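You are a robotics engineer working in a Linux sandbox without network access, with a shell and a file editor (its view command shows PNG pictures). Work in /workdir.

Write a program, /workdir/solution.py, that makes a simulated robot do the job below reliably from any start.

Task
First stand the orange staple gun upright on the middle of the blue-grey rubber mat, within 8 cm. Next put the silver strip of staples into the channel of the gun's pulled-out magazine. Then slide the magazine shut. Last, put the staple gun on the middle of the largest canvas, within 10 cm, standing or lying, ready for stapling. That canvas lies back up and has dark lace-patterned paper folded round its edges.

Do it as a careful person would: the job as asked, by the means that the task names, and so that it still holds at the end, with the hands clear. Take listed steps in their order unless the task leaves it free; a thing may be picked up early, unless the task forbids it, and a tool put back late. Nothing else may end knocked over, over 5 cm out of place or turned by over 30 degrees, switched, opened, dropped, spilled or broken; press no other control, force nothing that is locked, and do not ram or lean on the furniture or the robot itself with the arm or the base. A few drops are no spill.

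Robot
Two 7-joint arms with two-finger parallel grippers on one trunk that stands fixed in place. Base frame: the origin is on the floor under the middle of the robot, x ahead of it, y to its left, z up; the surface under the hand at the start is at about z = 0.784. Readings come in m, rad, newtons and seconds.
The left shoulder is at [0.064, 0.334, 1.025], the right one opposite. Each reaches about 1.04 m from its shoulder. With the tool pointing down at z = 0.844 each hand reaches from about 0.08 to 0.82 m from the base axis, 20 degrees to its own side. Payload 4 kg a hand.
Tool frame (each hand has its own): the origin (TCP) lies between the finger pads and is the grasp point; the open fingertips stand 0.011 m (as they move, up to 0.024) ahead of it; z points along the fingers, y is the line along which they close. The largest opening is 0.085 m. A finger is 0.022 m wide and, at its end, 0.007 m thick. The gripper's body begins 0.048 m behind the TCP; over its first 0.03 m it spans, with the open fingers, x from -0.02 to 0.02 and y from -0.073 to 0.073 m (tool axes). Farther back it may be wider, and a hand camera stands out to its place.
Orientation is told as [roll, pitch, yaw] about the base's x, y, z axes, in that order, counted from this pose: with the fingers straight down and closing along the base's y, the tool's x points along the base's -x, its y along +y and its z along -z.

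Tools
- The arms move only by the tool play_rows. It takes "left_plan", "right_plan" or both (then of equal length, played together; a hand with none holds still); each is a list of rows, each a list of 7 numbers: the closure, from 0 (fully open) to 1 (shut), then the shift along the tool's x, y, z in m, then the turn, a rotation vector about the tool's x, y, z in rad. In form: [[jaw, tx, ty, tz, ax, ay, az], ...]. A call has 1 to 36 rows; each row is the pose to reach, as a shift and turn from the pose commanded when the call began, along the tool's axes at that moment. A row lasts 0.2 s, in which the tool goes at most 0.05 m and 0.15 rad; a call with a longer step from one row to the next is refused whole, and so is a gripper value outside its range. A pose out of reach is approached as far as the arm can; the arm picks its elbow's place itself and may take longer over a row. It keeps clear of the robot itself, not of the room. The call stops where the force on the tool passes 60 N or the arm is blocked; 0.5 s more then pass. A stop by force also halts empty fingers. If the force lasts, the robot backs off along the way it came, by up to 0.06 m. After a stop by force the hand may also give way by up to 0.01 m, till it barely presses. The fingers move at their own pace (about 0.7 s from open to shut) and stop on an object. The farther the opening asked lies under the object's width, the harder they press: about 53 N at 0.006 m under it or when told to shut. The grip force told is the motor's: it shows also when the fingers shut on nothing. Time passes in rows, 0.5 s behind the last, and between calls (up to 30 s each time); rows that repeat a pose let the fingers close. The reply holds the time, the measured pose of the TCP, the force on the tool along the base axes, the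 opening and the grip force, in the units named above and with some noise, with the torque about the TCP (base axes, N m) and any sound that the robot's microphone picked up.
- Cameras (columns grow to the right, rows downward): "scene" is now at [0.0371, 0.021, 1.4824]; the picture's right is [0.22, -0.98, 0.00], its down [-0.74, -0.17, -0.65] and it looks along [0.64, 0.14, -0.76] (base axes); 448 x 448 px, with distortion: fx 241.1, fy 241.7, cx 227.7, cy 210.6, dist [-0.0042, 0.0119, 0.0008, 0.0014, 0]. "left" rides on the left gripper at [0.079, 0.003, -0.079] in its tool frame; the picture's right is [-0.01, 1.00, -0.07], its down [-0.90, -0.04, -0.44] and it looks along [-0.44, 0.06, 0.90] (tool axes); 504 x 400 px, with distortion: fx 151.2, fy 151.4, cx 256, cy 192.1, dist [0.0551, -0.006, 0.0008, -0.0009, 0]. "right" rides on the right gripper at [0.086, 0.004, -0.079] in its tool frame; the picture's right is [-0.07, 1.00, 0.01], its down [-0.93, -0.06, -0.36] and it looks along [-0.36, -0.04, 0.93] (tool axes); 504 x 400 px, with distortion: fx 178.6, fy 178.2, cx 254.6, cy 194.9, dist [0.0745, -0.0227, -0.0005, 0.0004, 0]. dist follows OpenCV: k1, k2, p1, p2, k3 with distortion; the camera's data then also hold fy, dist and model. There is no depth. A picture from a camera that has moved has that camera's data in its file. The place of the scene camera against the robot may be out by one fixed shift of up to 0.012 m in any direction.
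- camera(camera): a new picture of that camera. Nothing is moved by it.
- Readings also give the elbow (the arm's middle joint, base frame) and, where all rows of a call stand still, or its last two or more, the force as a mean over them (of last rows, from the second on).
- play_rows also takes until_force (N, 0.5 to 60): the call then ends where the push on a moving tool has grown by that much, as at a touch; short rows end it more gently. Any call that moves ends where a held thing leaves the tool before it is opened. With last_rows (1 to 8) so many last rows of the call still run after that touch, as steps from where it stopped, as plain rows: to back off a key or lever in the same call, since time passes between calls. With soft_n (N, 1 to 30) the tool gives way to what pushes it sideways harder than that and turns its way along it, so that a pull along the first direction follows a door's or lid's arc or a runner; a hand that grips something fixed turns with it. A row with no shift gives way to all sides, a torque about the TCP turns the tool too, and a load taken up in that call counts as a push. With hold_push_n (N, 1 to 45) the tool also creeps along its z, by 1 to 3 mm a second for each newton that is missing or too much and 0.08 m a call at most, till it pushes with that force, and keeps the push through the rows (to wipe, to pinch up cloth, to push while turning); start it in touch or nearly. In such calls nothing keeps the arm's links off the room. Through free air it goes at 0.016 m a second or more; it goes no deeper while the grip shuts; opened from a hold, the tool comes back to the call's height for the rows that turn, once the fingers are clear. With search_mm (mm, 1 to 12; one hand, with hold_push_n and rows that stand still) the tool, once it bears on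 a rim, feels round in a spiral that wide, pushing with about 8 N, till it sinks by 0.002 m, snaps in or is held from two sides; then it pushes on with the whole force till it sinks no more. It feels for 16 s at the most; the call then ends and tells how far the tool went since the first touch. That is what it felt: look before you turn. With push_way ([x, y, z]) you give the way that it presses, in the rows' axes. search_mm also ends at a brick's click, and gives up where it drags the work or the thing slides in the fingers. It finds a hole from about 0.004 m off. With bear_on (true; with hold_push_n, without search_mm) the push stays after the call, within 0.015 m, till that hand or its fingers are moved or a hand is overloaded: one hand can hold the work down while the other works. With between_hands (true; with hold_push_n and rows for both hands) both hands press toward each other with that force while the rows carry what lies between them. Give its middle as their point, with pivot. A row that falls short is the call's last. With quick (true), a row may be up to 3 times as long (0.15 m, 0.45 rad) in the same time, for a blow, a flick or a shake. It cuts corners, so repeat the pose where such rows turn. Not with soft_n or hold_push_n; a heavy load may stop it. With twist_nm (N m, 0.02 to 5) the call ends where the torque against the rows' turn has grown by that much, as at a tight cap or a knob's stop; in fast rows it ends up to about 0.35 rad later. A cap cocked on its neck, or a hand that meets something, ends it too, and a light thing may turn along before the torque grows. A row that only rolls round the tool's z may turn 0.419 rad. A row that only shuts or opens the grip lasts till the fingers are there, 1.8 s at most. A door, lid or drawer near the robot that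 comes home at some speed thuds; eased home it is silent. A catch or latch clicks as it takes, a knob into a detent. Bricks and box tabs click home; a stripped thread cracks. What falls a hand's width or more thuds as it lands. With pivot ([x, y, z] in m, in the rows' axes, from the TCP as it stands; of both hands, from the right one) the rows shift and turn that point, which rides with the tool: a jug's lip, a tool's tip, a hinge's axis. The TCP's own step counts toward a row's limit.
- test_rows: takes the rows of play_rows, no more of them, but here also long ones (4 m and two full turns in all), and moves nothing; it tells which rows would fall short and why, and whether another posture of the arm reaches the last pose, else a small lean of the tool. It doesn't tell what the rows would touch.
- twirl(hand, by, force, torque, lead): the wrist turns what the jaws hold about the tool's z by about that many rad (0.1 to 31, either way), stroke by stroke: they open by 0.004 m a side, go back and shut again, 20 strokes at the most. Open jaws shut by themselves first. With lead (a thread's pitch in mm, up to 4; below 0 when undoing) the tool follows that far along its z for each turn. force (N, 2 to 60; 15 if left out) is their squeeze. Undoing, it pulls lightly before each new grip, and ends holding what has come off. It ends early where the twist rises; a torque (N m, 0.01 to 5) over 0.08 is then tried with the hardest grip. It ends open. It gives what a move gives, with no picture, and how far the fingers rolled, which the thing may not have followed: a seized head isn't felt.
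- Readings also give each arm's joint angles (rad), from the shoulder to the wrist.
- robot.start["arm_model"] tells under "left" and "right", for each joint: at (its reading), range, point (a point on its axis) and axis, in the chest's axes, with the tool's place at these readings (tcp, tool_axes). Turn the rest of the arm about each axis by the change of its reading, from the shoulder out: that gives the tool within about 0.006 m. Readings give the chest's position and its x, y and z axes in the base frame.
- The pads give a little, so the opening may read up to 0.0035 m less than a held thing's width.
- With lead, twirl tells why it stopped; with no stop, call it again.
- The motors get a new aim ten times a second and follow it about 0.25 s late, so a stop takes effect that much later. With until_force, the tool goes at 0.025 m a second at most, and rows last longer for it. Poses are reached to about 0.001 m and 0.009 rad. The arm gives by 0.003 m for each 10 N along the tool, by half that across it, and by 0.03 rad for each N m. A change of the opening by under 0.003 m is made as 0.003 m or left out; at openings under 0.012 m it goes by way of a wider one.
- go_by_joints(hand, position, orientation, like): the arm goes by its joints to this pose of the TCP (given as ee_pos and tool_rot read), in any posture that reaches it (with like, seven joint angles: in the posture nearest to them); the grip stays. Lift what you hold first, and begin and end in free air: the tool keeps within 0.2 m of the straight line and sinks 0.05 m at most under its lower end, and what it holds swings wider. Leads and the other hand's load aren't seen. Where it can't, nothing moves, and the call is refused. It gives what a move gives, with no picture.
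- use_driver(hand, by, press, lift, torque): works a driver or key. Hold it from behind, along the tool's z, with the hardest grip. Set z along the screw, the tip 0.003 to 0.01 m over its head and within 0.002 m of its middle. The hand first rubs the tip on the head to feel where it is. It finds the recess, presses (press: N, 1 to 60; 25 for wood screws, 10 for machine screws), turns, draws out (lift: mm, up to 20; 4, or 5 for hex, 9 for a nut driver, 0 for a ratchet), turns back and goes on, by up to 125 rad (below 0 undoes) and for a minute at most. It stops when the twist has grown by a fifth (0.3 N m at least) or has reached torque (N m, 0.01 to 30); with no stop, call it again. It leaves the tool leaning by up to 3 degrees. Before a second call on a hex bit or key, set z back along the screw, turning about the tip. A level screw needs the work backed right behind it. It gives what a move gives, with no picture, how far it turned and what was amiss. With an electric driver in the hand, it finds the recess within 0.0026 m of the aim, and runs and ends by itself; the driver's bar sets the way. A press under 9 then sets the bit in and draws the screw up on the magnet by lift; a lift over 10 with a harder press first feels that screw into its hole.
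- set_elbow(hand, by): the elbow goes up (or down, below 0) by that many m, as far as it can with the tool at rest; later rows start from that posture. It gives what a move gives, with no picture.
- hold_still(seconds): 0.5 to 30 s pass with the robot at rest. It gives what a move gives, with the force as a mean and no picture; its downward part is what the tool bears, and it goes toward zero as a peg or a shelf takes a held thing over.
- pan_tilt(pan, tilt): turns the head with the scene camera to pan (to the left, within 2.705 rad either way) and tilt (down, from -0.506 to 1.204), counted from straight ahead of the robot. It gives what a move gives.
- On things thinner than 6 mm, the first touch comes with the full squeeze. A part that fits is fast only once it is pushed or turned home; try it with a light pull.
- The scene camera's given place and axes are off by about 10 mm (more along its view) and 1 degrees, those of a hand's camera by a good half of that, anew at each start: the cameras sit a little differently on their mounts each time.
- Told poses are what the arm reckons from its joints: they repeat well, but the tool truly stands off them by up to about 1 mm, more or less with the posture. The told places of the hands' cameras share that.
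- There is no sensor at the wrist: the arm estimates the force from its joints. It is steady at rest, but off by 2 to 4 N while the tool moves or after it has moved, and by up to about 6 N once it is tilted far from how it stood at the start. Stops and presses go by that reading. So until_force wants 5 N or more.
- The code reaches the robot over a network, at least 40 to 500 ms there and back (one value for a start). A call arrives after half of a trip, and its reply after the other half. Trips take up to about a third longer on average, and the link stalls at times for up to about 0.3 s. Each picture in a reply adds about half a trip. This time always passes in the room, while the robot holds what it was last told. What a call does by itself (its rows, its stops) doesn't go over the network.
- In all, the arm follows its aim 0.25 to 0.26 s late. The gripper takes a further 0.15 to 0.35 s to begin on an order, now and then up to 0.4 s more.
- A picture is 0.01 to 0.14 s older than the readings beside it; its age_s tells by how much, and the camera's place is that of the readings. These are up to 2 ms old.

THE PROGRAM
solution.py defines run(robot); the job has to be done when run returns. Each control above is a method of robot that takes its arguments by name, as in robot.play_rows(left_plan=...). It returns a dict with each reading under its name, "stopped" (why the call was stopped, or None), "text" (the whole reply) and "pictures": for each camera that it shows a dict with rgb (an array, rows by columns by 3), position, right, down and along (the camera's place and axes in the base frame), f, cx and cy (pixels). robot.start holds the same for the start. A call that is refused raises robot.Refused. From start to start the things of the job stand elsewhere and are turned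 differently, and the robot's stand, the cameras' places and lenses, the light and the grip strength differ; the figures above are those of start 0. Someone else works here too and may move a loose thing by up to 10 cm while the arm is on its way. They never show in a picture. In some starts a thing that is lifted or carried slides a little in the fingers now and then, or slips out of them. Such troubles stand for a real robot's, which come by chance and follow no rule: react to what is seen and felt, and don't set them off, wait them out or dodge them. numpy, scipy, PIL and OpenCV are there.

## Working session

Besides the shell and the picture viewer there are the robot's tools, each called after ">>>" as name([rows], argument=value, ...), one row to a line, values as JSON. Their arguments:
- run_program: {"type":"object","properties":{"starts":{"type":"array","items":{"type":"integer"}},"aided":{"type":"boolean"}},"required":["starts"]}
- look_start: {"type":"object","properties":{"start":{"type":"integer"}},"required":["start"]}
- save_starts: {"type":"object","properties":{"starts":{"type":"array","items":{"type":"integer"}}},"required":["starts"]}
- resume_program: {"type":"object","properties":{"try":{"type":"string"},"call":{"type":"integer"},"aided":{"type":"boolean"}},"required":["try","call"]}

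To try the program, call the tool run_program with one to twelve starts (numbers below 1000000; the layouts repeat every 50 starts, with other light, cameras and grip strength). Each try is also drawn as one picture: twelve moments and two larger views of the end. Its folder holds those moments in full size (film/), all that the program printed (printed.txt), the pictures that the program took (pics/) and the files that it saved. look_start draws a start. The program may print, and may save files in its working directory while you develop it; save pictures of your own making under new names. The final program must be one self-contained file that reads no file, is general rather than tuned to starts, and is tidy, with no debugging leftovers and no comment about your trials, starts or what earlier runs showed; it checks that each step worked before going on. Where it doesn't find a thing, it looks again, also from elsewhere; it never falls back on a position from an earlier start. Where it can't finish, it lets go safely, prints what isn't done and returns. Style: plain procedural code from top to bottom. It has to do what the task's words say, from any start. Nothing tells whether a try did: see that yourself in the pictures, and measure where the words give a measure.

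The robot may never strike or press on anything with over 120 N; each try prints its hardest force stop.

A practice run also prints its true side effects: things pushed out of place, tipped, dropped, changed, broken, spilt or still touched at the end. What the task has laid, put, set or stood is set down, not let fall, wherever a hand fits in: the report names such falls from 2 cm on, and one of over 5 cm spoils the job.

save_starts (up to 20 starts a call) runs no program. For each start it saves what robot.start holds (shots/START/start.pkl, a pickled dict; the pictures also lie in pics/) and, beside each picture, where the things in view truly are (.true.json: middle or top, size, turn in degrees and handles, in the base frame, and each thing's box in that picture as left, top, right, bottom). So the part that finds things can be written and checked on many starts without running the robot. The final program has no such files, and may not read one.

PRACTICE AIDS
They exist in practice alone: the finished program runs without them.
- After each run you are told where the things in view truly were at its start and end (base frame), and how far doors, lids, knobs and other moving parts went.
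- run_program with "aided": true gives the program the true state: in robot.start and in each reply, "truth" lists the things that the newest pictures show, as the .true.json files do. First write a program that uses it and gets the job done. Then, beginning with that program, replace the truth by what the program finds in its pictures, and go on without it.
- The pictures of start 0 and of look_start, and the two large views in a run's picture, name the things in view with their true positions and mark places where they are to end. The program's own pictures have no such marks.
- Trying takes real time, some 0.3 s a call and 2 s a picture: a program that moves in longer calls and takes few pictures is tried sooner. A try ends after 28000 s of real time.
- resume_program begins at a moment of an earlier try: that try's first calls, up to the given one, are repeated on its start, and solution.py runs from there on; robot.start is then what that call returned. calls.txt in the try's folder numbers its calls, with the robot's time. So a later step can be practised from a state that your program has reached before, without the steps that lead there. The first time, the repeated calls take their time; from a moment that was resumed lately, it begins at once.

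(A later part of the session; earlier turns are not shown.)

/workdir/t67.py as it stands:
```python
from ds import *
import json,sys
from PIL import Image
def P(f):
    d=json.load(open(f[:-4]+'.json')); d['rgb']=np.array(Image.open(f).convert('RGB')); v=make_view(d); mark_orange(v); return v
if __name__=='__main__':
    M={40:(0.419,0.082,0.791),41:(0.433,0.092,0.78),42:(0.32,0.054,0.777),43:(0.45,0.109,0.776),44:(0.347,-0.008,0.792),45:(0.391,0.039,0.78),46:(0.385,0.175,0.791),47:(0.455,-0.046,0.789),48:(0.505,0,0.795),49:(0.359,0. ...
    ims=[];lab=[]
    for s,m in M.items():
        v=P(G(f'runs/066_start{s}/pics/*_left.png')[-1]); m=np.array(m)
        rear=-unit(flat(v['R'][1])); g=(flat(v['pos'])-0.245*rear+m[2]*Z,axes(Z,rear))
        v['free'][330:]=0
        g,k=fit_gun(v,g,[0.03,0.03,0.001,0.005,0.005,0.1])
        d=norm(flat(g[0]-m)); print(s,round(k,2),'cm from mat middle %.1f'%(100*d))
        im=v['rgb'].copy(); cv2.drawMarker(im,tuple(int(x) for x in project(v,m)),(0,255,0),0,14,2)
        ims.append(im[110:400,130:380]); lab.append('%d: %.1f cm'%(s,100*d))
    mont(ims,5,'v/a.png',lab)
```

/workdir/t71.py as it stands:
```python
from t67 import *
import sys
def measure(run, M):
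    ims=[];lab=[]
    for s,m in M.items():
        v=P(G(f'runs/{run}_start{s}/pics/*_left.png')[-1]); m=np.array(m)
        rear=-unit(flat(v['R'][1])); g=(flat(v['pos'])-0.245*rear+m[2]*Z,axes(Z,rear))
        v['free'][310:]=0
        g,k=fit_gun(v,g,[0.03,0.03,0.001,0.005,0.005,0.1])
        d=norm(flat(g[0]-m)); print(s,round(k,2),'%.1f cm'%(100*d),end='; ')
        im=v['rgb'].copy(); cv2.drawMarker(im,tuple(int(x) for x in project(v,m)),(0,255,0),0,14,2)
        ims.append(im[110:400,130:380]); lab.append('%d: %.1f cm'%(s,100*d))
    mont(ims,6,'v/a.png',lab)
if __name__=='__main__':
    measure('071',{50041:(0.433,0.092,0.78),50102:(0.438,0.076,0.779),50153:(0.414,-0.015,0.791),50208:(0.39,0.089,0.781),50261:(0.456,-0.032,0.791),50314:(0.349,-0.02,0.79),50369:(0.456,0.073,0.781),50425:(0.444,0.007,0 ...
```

View /workdir/v/a.png

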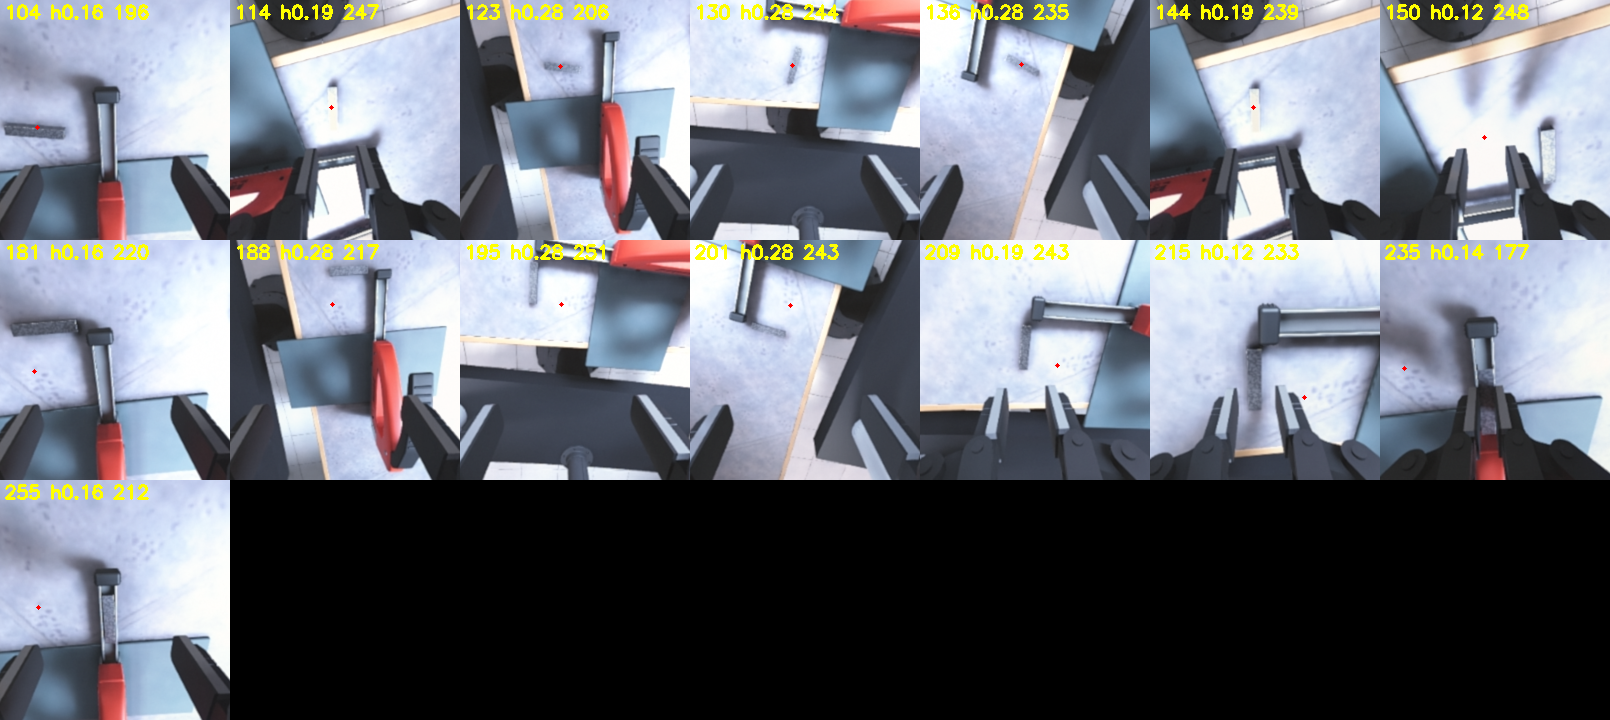

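```bash
cd /workdir && python3 -c "
from t71 import measure
measure('077',{54029:(0.395,-0.041,0.781),54104:(0.353,-0.088,0.791),54186:(0.364,0.016,0.793),54210:(0.347,-0.011,0.785),54287:(0.415,0.125,0.792),54315:(0.406,0.082,0.78),54372:(0.51,0.105,0.778),54427:(0.428,0.03,0.792),54483:(0.475,0.029,0.777),54545:(0.391,0.039,0.78),54598:(0.505,0,0.795),54666:(0.377,0.171,0.782)})"
```

```text
54029 0.86 5.3 cm; 54104 0.92 5.8 cm; 54186 0.89 3.5 cm; 54210 0.5 3.0 cm; 54287 0.83 1.9 cm; 54315 0.72 1.4 cm; 54372 0.92 3.6 cm; 54427 0.94 1.9 cm; 54483 0.93 2.5 cm; 54545 0.89 2.4 cm; 54598 0.75 2.5 cm; 54666 0.71 1.9 cm; 
```

View /workdir/v/a.png

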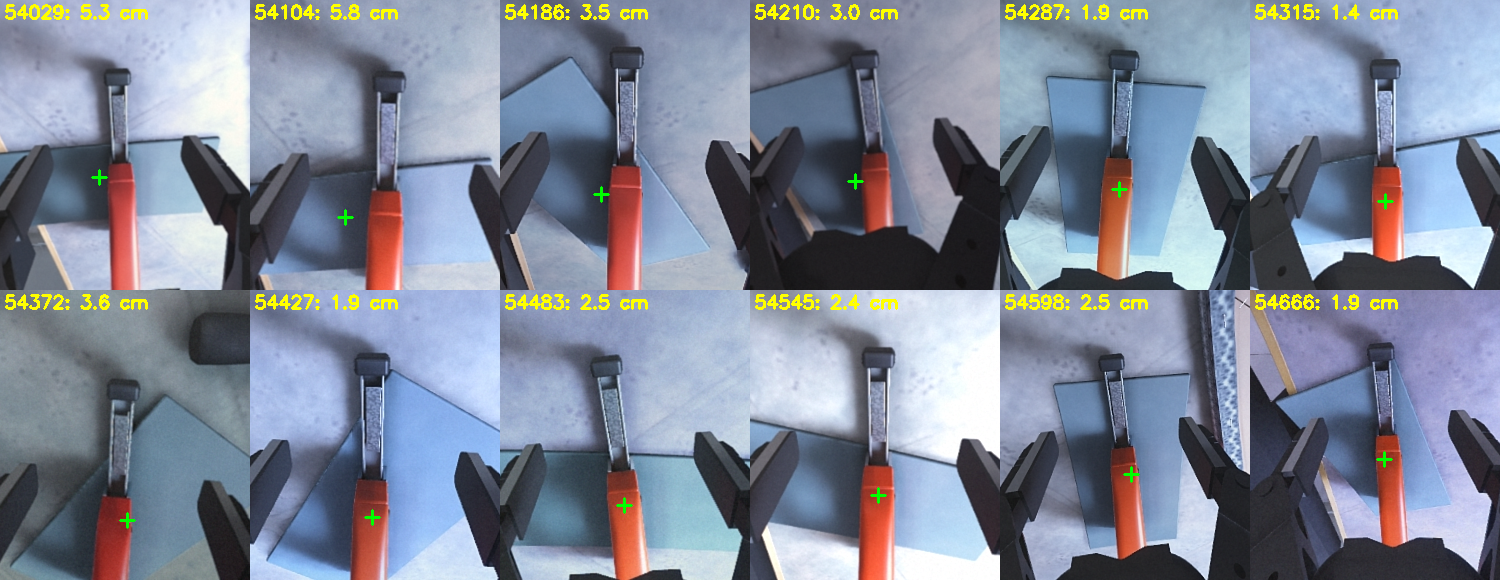

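>>> run_program(starts=[55002,55053,55105,55157,55208,55261,55312,55364,55419,55470,55523,55574])

```text
start 55002: the program ran to its end; ended at 319 s after 195 calls; force stops 0; side effects: none; picture: runs/078_start55002/film.png
truly, at the start (base frame, m): staple gun middle [0.522, -0.202, 0.788], turned 166.0 degrees; iron rest top [0.438, 0.076, 0.779], turned 139.0 degrees; strip of staples middle [0.466, 0.299, 0.777], turned -24.0 degrees; staple channel top [0.465, -0.056, 0.791], turned 166.0 degrees; staple magazine middle [0.47, -0.039, 0.791], slid to 0.0948 (shut 0.0, open 0.095); large canvas middle [0.936, 0.154, 0.782], turned 177.0 degrees; silicone iron rest middle [0.438, 0.076, 0.776], turned 139.0 degrees; staple gun lever middle [0.599, -0.196, 0.786], turned to -0.0 degrees (shut 0.0, open 27.0); staple lifter middle [0.63, 0.503, 0.784], turned -2.0 degrees; claw hammer middle [0.704, 0.385, 0.787], turned 7.0 degrees
truly, at the end (base frame, m): staple gun middle [0.905, 0.135, 0.834], turned -41.0 degrees; iron rest top [0.438, 0.076, 0.779], turned 139.0 degrees; strip of staples middle [13.686, -30.802, -100.003], turned 3.0 degrees; staple channel top [0.938, 0.174, 0.778], turned -41.0 degrees; staple magazine middle [0.949, 0.187, 0.782], slid to 0.0 (shut 0.0, open 0.095); large canvas middle [0.936, 0.154, 0.782], turned 177.0 degrees; staple lifter middle [0.63, 0.503, 0.784], turned -2.0 degrees; staple box middle [0.565, 0.61, 0.783], turned -114.0 degrees; pine offcut middle [0.543, 0.765, 0.783], turned -34.0 degrees; small canvas middle [0.667, -0.612, 0.782], turned -86.0 degrees; teal dotted cotton middle [0.667, -0.613, 0.774], its own corners [[0.521, -0.485, 0.774], [0.539, -0.755, 0.774], [0.81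, -0.738, 0.774], [0.792, -0.469, 0.774]], 100% lying open
truly, parts that move: staple magazine slides from 0 (shut) to 95 (open) mm: 94.8 at the start, 0 to 94.8 on the way, 0 at the end; staple gun lever turns from 0 (shut) to 27 (open) degrees: -0 at the start, -0 to -0 on the way, -0 at the end

start 55053: the program ran to its end; ended at 405 s after 190 calls; force stops 0; side effects: none; picture: runs/078_start55053/film.png
truly, at the start (base frame, m): staple gun middle [0.504, -0.236, 0.803], turned 161.0 degrees; iron rest top [0.414, -0.015, 0.791], turned -6.0 degrees; strip of staples middle [0.32, 0.171, 0.79], turned -49.0 degrees; staple channel top [0.441, -0.092, 0.81], turned 161.0 degrees; staple magazine middle [0.445, -0.075, 0.81], slid to 0.095 (shut 0.0, open 0.095); large canvas middle [0.748, -0.145, 0.794], turned 7.0 degrees; staple gun lever middle [0.58, -0.226, 0.798], turned to -0.0 degrees (shut 0.0, open 27.0); silicone iron rest middle [0.414, -0.015, 0.789], turned -6.0 degrees; black lace paper middle [0.749, -0.143, 0.79], its own corners [[0.634, -0.313, 0.803], [0.918, -0.268, 0.808], [0.881, 0.026, 0.786], [0.595, -0.01, 0.805]], 87% lying open
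truly, at the end (base frame, m): staple gun middle [0.725, -0.152, 0.847], turned -49.0 degrees; iron rest top [0.414, -0.015, 0.791], turned -6.0 degrees; strip of staples middle [15.122, -30.168, -99.99], turned -1.0 degrees; staple channel top [0.764, -0.118, 0.791], turned -49.0 degrees; staple magazine middle [0.776, -0.107, 0.795], slid to 0.0 (shut 0.0, open 0.095); large canvas middle [0.748, -0.145, 0.794], turned 7.0 degrees; staple box middle [0.5, 0.576, 0.796], turned -50.0 degrees; staple lifter middle [0.579, 0.475, 0.797], turned 18.0 degrees; pine offcut middle [0.507, 0.741, 0.796], turned -15.0 degrees; staple gun lever middle [0.73, -0.148, 0.924], turned to -0.0 degrees (shut 0.0, open 27.0); silicone iron rest middle [0.414, -0.015, 0.789], turned -6.0 degrees; sanding block middle [0.518, 0.822, 0.801], turned -2.0 degrees; black lace paper middle [0.749, -0.143, 0.79], its own corners [[0.634, -0.314, 0.803], [0.918, -0.268, 0.808], [0.881, 0.026, 0.786], [0.595, -0.011, 0.805]], 87% lying open; small canvas middle [0.669, -0.638, 0.795], turned -83.0 degrees
truly, parts that move: staple magazine slides from 0 (shut) to 95 (open) mm: 95 at the start, -0 to 95 on the way, 0 at the end; staple gun lever turns from 0 (shut) to 27 (open) degrees: -0 at the start, -0 to -0 on the way, -0 at the end

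start 55105: the program ran to its end; ended at 430 s after 246 calls; force stops 0; side effects: none; picture: runs/078_start55105/film.png
truly, at the start (base frame, m): staple gun middle [0.54, -0.257, 0.804], turned 163.0 degrees; iron rest top [0.397, -0.047, 0.795], turned 103.0 degrees; strip of staples middle [0.466, 0.155, 0.793], turned 171.0 degrees; staple channel top [0.488, -0.11, 0.807], turned 163.0 degrees; staple magazine middle [0.493, -0.093, 0.807], slid to 0.0949 (shut 0.0, open 0.095); large canvas middle [0.982, 0.049, 0.798], turned 93.0 degrees; silicone iron rest middle [0.397, -0.047, 0.792], turned 103.0 degrees; staple gun lever middle [0.617, -0.254, 0.802], turned to -0.0 degrees (shut 0.0, open 27.0)
truly, at the end (base frame, m): staple gun middle [0.954, 0.033, 0.85], turned -47.0 degrees; iron rest top [0.397, -0.047, 0.795], turned 103.0 degrees; strip of staples middle [12.748, -31.25, -99.987], turned -179.0 degrees; staple channel top [0.991, 0.068, 0.794], turned -47.0 degrees; staple magazine middle [1.003, 0.079, 0.798], slid to 0.0 (shut 0.0, open 0.095); large canvas middle [0.982, 0.049, 0.798], turned 93.0 degrees; staple box middle [0.61, 0.555, 0.799], turned -112.0 degrees; staple lifter middle [0.664, 0.456, 0.8], turned -10.0 degrees; silicone iron rest middle [0.397, -0.047, 0.792], turned 103.0 degrees; pine offcut middle [0.581, 0.712, 0.799], turned -26.0 degrees
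truly, parts that move: staple magazine slides from 0 (shut) to 95 (open) mm: 94.9 at the start, 0 to 95 on the way, 0 at the end; staple gun lever turns from 0 (shut) to 27 (open) degrees: -0 at the start, -0 to -0 on the way, -0 at the end
Setback while standing the gun on the mat: the right hand lost its hold

start 55157: the program ran to its end; ended at 393 s after 193 calls; force stops 0; side effects: none; picture: runs/078_start55157/film.png
truly, at the start (base frame, m): staple gun middle [0.517, -0.197, 0.804], turned -160.0 degrees; iron rest top [0.476, 0.124, 0.795], turned 42.0 degrees; strip of staples middle [0.366, 0.399, 0.794], turned 85.0 degrees; staple channel top [0.462, -0.051, 0.804], turned -160.0 degrees; staple magazine middle [0.466, -0.034, 0.804], slid to 0.095 (shut 0.0, open 0.095); large canvas middle [0.875, 0.018, 0.798], turned 91.0 degrees; staple gun lever middle [0.594, -0.192, 0.803], turned to -0.0 degrees (shut 0.0, open 27.0); silicone iron rest middle [0.476, 0.124, 0.793], turned 42.0 degrees
truly, at the end (base frame, m): staple gun middle [0.864, 0.019, 0.851], turned -46.0 degrees; iron rest top [0.476, 0.124, 0.795], turned 42.0 degrees; strip of staples middle [13.406, -30.914, -99.986], turned -180.0 degrees; staple channel top [0.901, 0.055, 0.794], turned -46.0 degrees; staple magazine middle [0.913, 0.067, 0.799], slid to 0.0 (shut 0.0, open 0.095); large canvas middle [0.875, 0.018, 0.798], turned 91.0 degrees; staple box middle [0.565, 0.602, 0.8], turned -81.0 degrees; staple lifter middle [0.628, 0.516, 0.801], turned -6.0 degrees; pine offcut middle [0.53, 0.761, 0.8], turned 2.0 degrees; small canvas middle [0.659, -0.608, 0.799], turned -86.0 degrees; teal dotted cotton middle [0.659, -0.609,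 0.79], its own corners [[0.514, -0.479, 0.79], [0.53, -0.749, 0.79], [0.801, -0.736, 0.79], [0.785, -0.466, 0.791]], 100% lying open
truly, parts that move: staple magazine slides from 0 (shut) to 95 (open) mm: 95 at the start, 0 to 95 on the way, 0 at the end; staple gun lever turns from 0 (shut) to 27 (open) degrees: -0 at the start, -0 to -0 on the way, -0 at the end

start 55208: the program ran to its end; ended at 401 s after 187 calls; force stops 0; side effects: none; picture: runs/078_start55208/film.png
truly, at the start (base frame, m): staple gun middle [0.54, -0.174, 0.789], turned -157.0 degrees; iron rest top [0.39, 0.089, 0.781], turned -7.0 degrees; strip of staples middle [0.281, 0.372, 0.779], turned -73.0 degrees; staple channel top [0.479, -0.03, 0.789], turned -157.0 degrees; staple magazine middle [0.483, -0.013, 0.789], slid to 0.095 (shut 0.0, open 0.095); large canvas middle [0.89, 0.125, 0.784], turned -172.0 degrees; staple gun lever middle [0.617, -0.165, 0.789], turned to -0.0 degrees (shut 0.0, open 27.0); silicone iron rest middle [0.39, 0.089, 0.778], turned -7.0 degrees; staple lifter middle [0.622, 0.545, 0.786], turned -4.0 degrees
truly, at the end (base frame, m): staple gun middle [0.878, 0.119, 0.836], turned -36.0 degrees; iron rest top [0.388, 0.089, 0.781], turned -7.0 degrees; strip of staples middle [14.827, -30.266, -100.001], turned -1.0 degrees; staple channel top [0.908, 0.16, 0.78], turned -36.0 degrees; staple magazine middle [0.918, 0.174, 0.784], slid to 0.0 (shut 0.0, open 0.095); large canvas middle [0.89, 0.125, 0.784], turned -172.0 degrees; staple lifter middle [0.622, 0.545, 0.786], turned -4.0 degrees; staple box middle [0.564, 0.634, 0.785], turned -115.0 degrees; pine offcut middle [0.531, 0.748, 0.785], turned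 34.0 degrees; small canvas middle [0.701, -0.578, 0.784], turned -84.0 degrees; teal dotted cotton middle [0.702, -0.579, 0.776], its own corners [[0.551, -0.457, 0.776], [0.579, -0.725, 0.776], [0.849, -0.699, 0.776], [0.821, -0.43, 0.776]], 100% lying open
truly, parts that move: staple magazine slides from 0 (shut) to 95 (open) mm: 95 at the start, 0 to 95 on the way, 0 at the end; staple gun lever turns from 0 (shut) to 27 (open) degrees: -0 at the start, -0 to -0 on the way, -0 at the end

start 55261: the program ran to its end; ended at 357 s after 209 calls; force stops 0; side effects: none; picture: runs/078_start55261/film.png
truly, at the start (base frame, m): staple gun middle [0.468, -0.327, 0.799], turned -164.0 degrees; iron rest top [0.456, -0.032, 0.791], turned 83.0 degrees; strip of staples middle [0.281, 0.117, 0.789], turned -19.0 degrees; staple channel top [0.424, -0.177, 0.799], turned -164.0 degrees; staple magazine middle [0.43, -0.16, 0.799], slid to 0.095 (shut 0.0, open 0.095); large canvas middle [0.934, -0.033, 0.794], turned -99.0 degrees; staple gun lever middle [0.545, -0.328, 0.799], turned to -0.0 degrees (shut 0.0, open 27.0); silicone iron rest middle [0.456, -0.032, 0.788], turned 83.0 degrees
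truly, at the end (base frame, m): staple gun middle [0.929, -0.042, 0.846], turned -51.0 degrees; iron rest top [0.456, -0.032, 0.791], turned 83.0 degrees; strip of staples middle [10.988, -31.934, -99.991], turned -1.0 degrees; staple channel top [0.969, -0.01, 0.79], turned -51.0 degrees; staple magazine middle [0.982, 0.001, 0.794], slid to 0.0 (shut 0.0, open 0.095); large canvas middle [0.934, -0.033, 0.794], turned -99.0 degrees; staple box middle [0.59, 0.476, 0.795], turned -126.0 degrees; staple lifter middle [0.635, 0.38, 0.796], turned -12.0 degrees; pine offcut middle [0.608, 0.621, 0.795], turned -5.0 degrees; silicone iron rest middle [0.456, -0.032, 0.788], turned 83.0 degrees; sanding block middle [0.622, 0.719, 0.8], turned -10.0 degrees
truly, parts that move: staple magazine slides from 0 (shut) to 95 (open) mm: 95 at the start, -0 to 95 on the way, 0 at the end; staple gun lever turns from 0 (shut) to 27 (open) degrees: -0 at the start, -0 to -0 on the way, -0 at the end
Setback while standing the gun on the mat: the right hand lost its hold

start 55312: the program ran to its end; ended at 467 s after 262 calls; force stops 0; side effects: none; picture: runs/078_start55312/film.png
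truly, at the start (base frame, m): staple gun middle [0.491, -0.3, 0.796], turned -166.0 degrees; iron rest top [0.409, 0.108, 0.788], turned 73.0 degrees; strip of staples middle [0.467, 0.325, 0.786], turned -131.0 degrees; staple channel top [0.453, -0.148, 0.796], turned -166.0 degrees; staple magazine middle [0.459, -0.132, 0.796], slid to 0.095 (shut 0.0, open 0.095); large canvas middle [0.849, -0.058, 0.791], turned -116.0 degrees; staple gun lever middle [0.568, -0.303, 0.796], turned to -0.0 degrees (shut 0.0, open 27.0); silicone iron rest middle [0.409, 0.108, 0.785], turned 73.0 degrees; staple lifter middle [0.686, 0.397, 0.793], turned -16.0 degrees
truly, at the end (base frame, m): staple gun middle [0.847, -0.064, 0.843], turned -71.0 degrees; iron rest top [0.409, 0.108, 0.788], turned 73.0 degrees; strip of staples middle [9.899, -32.255, -99.994], turned -179.0 degrees; staple magazine middle [0.911, -0.042, 0.791], slid to 0.0 (shut 0.0, open 0.095); large canvas middle [0.849, -0.058, 0.791], turned -116.0 degrees; staple box middle [0.629, 0.506, 0.792], turned -137.0 degrees; staple lifter middle [0.686, 0.397, 0.793], turned -16.0 degrees; pine offcut middle [0.652, 0.64, 0.792], turned -6.0 degrees
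truly, parts that move: staple magazine slides from 0 (shut) to 95 (open) mm: 95 at the start, 0 to 95 on the way, 0 at the end; staple gun lever turns from 0 (shut) to 27 (open) degrees: -0 at the start, -0 to -0 on the way, -0 at the end
Setback while loading the strip: the strip lies too close to the gun

start 55364: the program ran to its end; ended at 350 s after 195 calls; force stops 0; side effects: none; picture: runs/078_start55364/film.png
truly, at the start (base frame, m): staple gun middle [0.525, -0.284, 0.799], turned -162.0 degrees; iron rest top [0.349, -0.02, 0.79], turned -177.0 degrees; strip of staples middle [0.475, 0.16, 0.789], turned -26.0 degrees; staple channel top [0.475, -0.135, 0.799], turned -162.0 degrees; staple magazine middle [0.481, -0.119, 0.799], slid to 0.095 (shut 0.0, open 0.095); large canvas middle [0.903, -0.057, 0.793], turned 84.0 degrees; staple gun lever middle [0.602, -0.282, 0.798], turned to -0.0 degrees (shut 0.0, open 27.0); silicone iron rest middle [0.349, -0.02, 0.788], turned -177.0 degrees
truly, at the end (base frame, m): staple gun middle [0.895, -0.057, 0.846], turned -51.0 degrees; iron rest top [0.349, -0.02, 0.79], turned -177.0 degrees; strip of staples middle [12.238, -31.468, -99.991], turned 0.0 degrees; staple channel top [0.935, -0.025, 0.789], turned -51.0 degrees; staple magazine middle [0.948, -0.015, 0.794], slid to 0.0 (shut 0.0, open 0.095); large canvas middle [0.903, -0.057, 0.793], turned 84.0 degrees; staple box middle [0.601, 0.527, 0.795], turned -113.0 degrees; pine offcut middle [0.578, 0.655, 0.795], turned -9.0 degrees; staple lifter middle [0.668, 0.418, 0.796], turned -5.0 degrees; silicone iron rest middle [0.349, -0.02, 0.788], turned -177.0 degrees
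truly, parts that move: staple magazine slides from 0 (shut) to 95 (open) mm: 95 at the start, 0 to 95 on the way, 0 at the end; staple gun lever turns from 0 (shut) to 27 (open) degrees: -0 at the start, -0 to -0 on the way, -0 at the end

start 55419: the program ran to its end; ended at 405 s after 187 calls; force stops 0; side effects: none; picture: runs/078_start55419/film.png
truly, at the start (base frame, m): staple gun middle [0.487, -0.215, 0.791], turned -180.0 degrees; iron rest top [0.456, 0.073, 0.781], turned -14.0 degrees; strip of staples middle [0.303, 0.129, 0.78], turned -153.0 degrees; staple channel top [0.394, -0.09, 0.794], turned -180.0 degrees; staple magazine middle [0.394, -0.072, 0.794], slid to 0.0948 (shut 0.0, open 0.095); large canvas middle [0.795, 0.039, 0.784], turned 76.0 degrees; staple gun lever middle [0.56, -0.189, 0.789], turned to -0.0 degrees (shut 0.0, open 27.0); silicone iron rest middle [0.456, 0.073, 0.779], turned -14.0 degrees
truly, at the end (base frame, m): staple gun middle [0.785, 0.041, 0.837], turned -57.0 degrees; iron rest top [0.456, 0.072, 0.781], turned -14.0 degrees; strip of staples middle [13.741, -30.773, -100.0], turned -179.0 degrees; staple channel top [0.828, 0.069, 0.78], turned -57.0 degrees; staple magazine middle [0.842, 0.078, 0.785], slid to 0.0 (shut 0.0, open 0.095); large canvas middle [0.795, 0.039, 0.784], turned 76.0 degrees; staple lifter middle [0.581, 0.498, 0.787], turned -6.0 degrees; staple box middle [0.525, 0.597, 0.786], turned -89.0 degrees; pine offcut middle [0.49, 0.729, 0.786], turned 37.0 degrees; small canvas middle [0.622, -0.627, 0.784], turned -86.0 degrees; teal dotted cotton middle [0.623, -0.627, 0.776], its own corners [[0.476, -0.5, 0.776], [0.495, -0.77, 0.776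], [0.765, -0.753, 0.776], [0.747, -0.483, 0.777]], 100% lying open; sanding block middle [0.536, 0.838, 0.791], turned -5.0 degrees
truly, parts that move: staple magazine slides from 0 (shut) to 95 (open) mm: 94.8 at the start, -0 to 94.9 on the way, 0 at the end; staple gun lever turns from 0 (shut) to 27 (open) degrees: -0 at the start, -0 to -0 on the way, -0 at the end

start 55470: the program ran to its end; ended at 390 s after 188 calls; force stops 0; side effects: none; picture: runs/078_start55470/film.png
truly, at the start (base frame, m): staple gun middle [0.513, -0.287, 0.797], turned 162.0 degrees; iron rest top [0.396, -0.034, 0.787], turned 76.0 degrees; strip of staples middle [0.413, 0.287, 0.786], turned -170.0 degrees; staple channel top [0.463, -0.139, 0.8], turned 162.0 degrees; staple magazine middle [0.468, -0.122, 0.8], slid to 0.0948 (shut 0.0, open 0.095); large canvas middle [0.845, -0.039, 0.79], turned 92.0 degrees; silicone iron rest middle [0.396, -0.034, 0.785], turned 76.0 degrees; staple gun lever middle [0.59, -0.284, 0.795], turned to -0.0 degrees (shut 0.0, open 27.0)
truly, at the end (base frame, m): staple gun middle [0.837, -0.041, 0.843], turned -44.0 degrees; iron rest top [0.396, -0.034, 0.787], turned 76.0 degrees; strip of staples middle [11.295, -31.8, -99.994], turned 179.0 degrees; staple channel top [0.873, -0.004, 0.786], turned -44.0 degrees; staple magazine middle [0.885, 0.008, 0.791], slid to 0.0 (shut 0.0, open 0.095); large canvas middle [0.845, -0.039, 0.79], turned 92.0 degrees; pine offcut middle [0.577, 0.685, 0.792], turned -45.0 degrees; staple box middle [0.624, 0.522, 0.792], turned -61.0 degrees; silicone iron rest middle [0.396, -0.034, 0.785], turned 76.0 degrees; staple lifter middle [0.675, 0.423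, 0.793], turned -10.0 degrees
truly, parts that move: staple magazine slides from 0 (shut) to 95 (open) mm: 94.8 at the start, 0 to 94.8 on the way, 0 at the end; staple gun lever turns from 0 (shut) to 27 (open) degrees: -0 at the start, -0 to -0 on the way, -0 at the end

start 55523: the program ran to its end; ended at 363 s after 193 calls; force stops 0; side effects: none; picture: runs/078_start55523/film.png
truly, at the start (base frame, m): staple gun middle [0.494, -0.275, 0.8], turned 163.0 degrees; iron rest top [0.388, -0.056, 0.791], turned 97.0 degrees; strip of staples middle [0.594, 0.134, 0.789], turned -30.0 degrees; staple channel top [0.442, -0.128, 0.803], turned 163.0 degrees; staple magazine middle [0.447, -0.111, 0.803], slid to 0.0949 (shut 0.0, open 0.095); large canvas middle [0.837, -0.01, 0.794], turned 157.0 degrees; staple gun lever middle [0.571, -0.272, 0.798], turned to -0.0 degrees (shut 0.0, open 27.0); silicone iron rest middle [0.388, -0.056, 0.788], turned 97.0 degrees
truly, at the end (base frame, m): staple gun middle [0.827, -0.017, 0.846], turned -67.0 degrees; iron rest top [0.388, -0.057, 0.791], turned 97.0 degrees; strip of staples middle [12.702, -31.268, -99.991], turned -2.0 degrees; staple channel top [0.874, 0.003, 0.79], turned -67.0 degrees; staple magazine middle [0.889, 0.01, 0.794], slid to 0.0 (shut 0.0, open 0.095); large canvas middle [0.837, -0.01, 0.794], turned 157.0 degrees; staple box middle [0.553, 0.536, 0.795], turned -118.0 degrees; staple lifter middle [0.623, 0.436, 0.796], turned -8.0 degrees; pine offcut middle [0.582, 0.654, 0.795], turned 1.0 degrees; silicone iron rest middle [0.388, -0.057, 0.788], turned 97.0 degrees; sanding block middle [0.59, 0.777, 0.8], turned -7.0 degrees
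truly, parts that move: staple magazine slides from 0 (shut) to 95 (open) mm: 94.9 at the start, -0 to 94.9 on the way, 0 at the end; staple gun lever turns from 0 (shut) to 27 (open) degrees: -0 at the start, -0 to -0 on the way, -0 at the end

start 55574: the program ran to its end; ended at 381 s after 191 calls; force stops 0; side effects: none; picture: runs/078_start55574/film.png
truly, at the start (base frame, m): staple gun middle [0.482, -0.322, 0.8], turned -164.0 degrees; iron rest top [0.374, 0.02, 0.792], turned 81.0 degrees; strip of staples middle [0.472, 0.337, 0.79], turned -5.0 degrees; staple channel top [0.437, -0.172, 0.8], turned -164.0 degrees; staple magazine middle [0.443, -0.156, 0.8], slid to 0.095 (shut 0.0, open 0.095); large canvas middle [0.704, -0.049, 0.795], turned 176.0 degrees; silicone iron rest middle [0.374, 0.02, 0.789], turned 81.0 degrees; staple gun lever middle [0.559, -0.323, 0.8], turned to -0.0 degrees (shut 0.0, open 27.0); black lace paper middle [0.702, -0.051, 0.791], its own corners [[0.85, 0.093, 0.803], [0.562, 0.104, 0.808], [0.54, -0.191, 0.786], [0.828, -0.211, 0.805]], 86% lying open; staple lifter middle [0.641, 0.379, 0.797], turned -7.0 degrees; claw hammer middle [0.728, 0.206, 0.8], turned 15.0 degrees
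truly, at the end (base frame, m): staple gun middle [0.69, -0.051, 0.847], turned -51.0 degrees; iron rest top [0.374, 0.02, 0.792], turned 81.0 degrees; strip of staples middle [11.064, -31.908, -99.99], turned -1.0 degrees; staple channel top [0.73, -0.018, 0.791], turned -51.0 degrees; staple magazine middle [0.743, -0.008, 0.795], slid to 0.0 (shut 0.0, open 0.095); large canvas middle [0.704, -0.05, 0.795], turned 176.0 degrees; staple box middle [0.589, 0.49, 0.796], turned -129.0 degrees; pine offcut middle [0.607, 0.593, 0.796], turned -1.0 degrees; staple lifter middle [0.641, 0.379, 0.797], turned -7.0 degrees; staple gun lever middle [0.695, -0.047, 0.924], turned to -0.0 degrees (shut 0.0, open 27.0); silicone iron rest middle [0.374, 0.02, 0.789], turned 81.0 degrees; sanding block middle [0.645, 0.731, 0.801], turned -7.0 degrees
truly, parts that move: staple magazine slides from 0 (shut) to 95 (open) mm: 95 at the start, -0 to 95 on the way, 0 at the end; staple gun lever turns from 0 (shut) to 27 (open) degrees: -0 at the start, -0 to 0.3 on the way, -0 at the end
```

```bash
cd /workdir && python3 -c "
from t71 import measure
measure('078',{55002:(0.438,0.076,0.779),55053:(0.414,-0.015,0.791),55105:(0.397,-0.047,0.795),55157:(0.476,0.124,0.795),55208:(0.39,0.089,0.781),55261:(0.456,-0.032,0.791),55312:(0.409,0.108,0.788),55364:(0.349,-0.02,0.79),55419:(0.456,0.073,0.781),55470:(0.396,-0.034,0.787),55523:(0.388,-0.056,0.791),55574:(0.374,0.02,0.792)})"
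```

```text
55002 0.85 1.8 cm; 55053 0.54 1.7 cm; 55105 0.68 0.9 cm; 55157 0.53 0.9 cm; 55208 0.57 1.5 cm; 55261 0.89 2.4 cm; 55312 0.68 3.5 cm; 55364 0.69 4.0 cm; 55419 0.41 1.0 cm; 55470 0.88 2.1 cm; 55523 0.49 0.6 cm; 55574 0.68 2.8 cm; 
```

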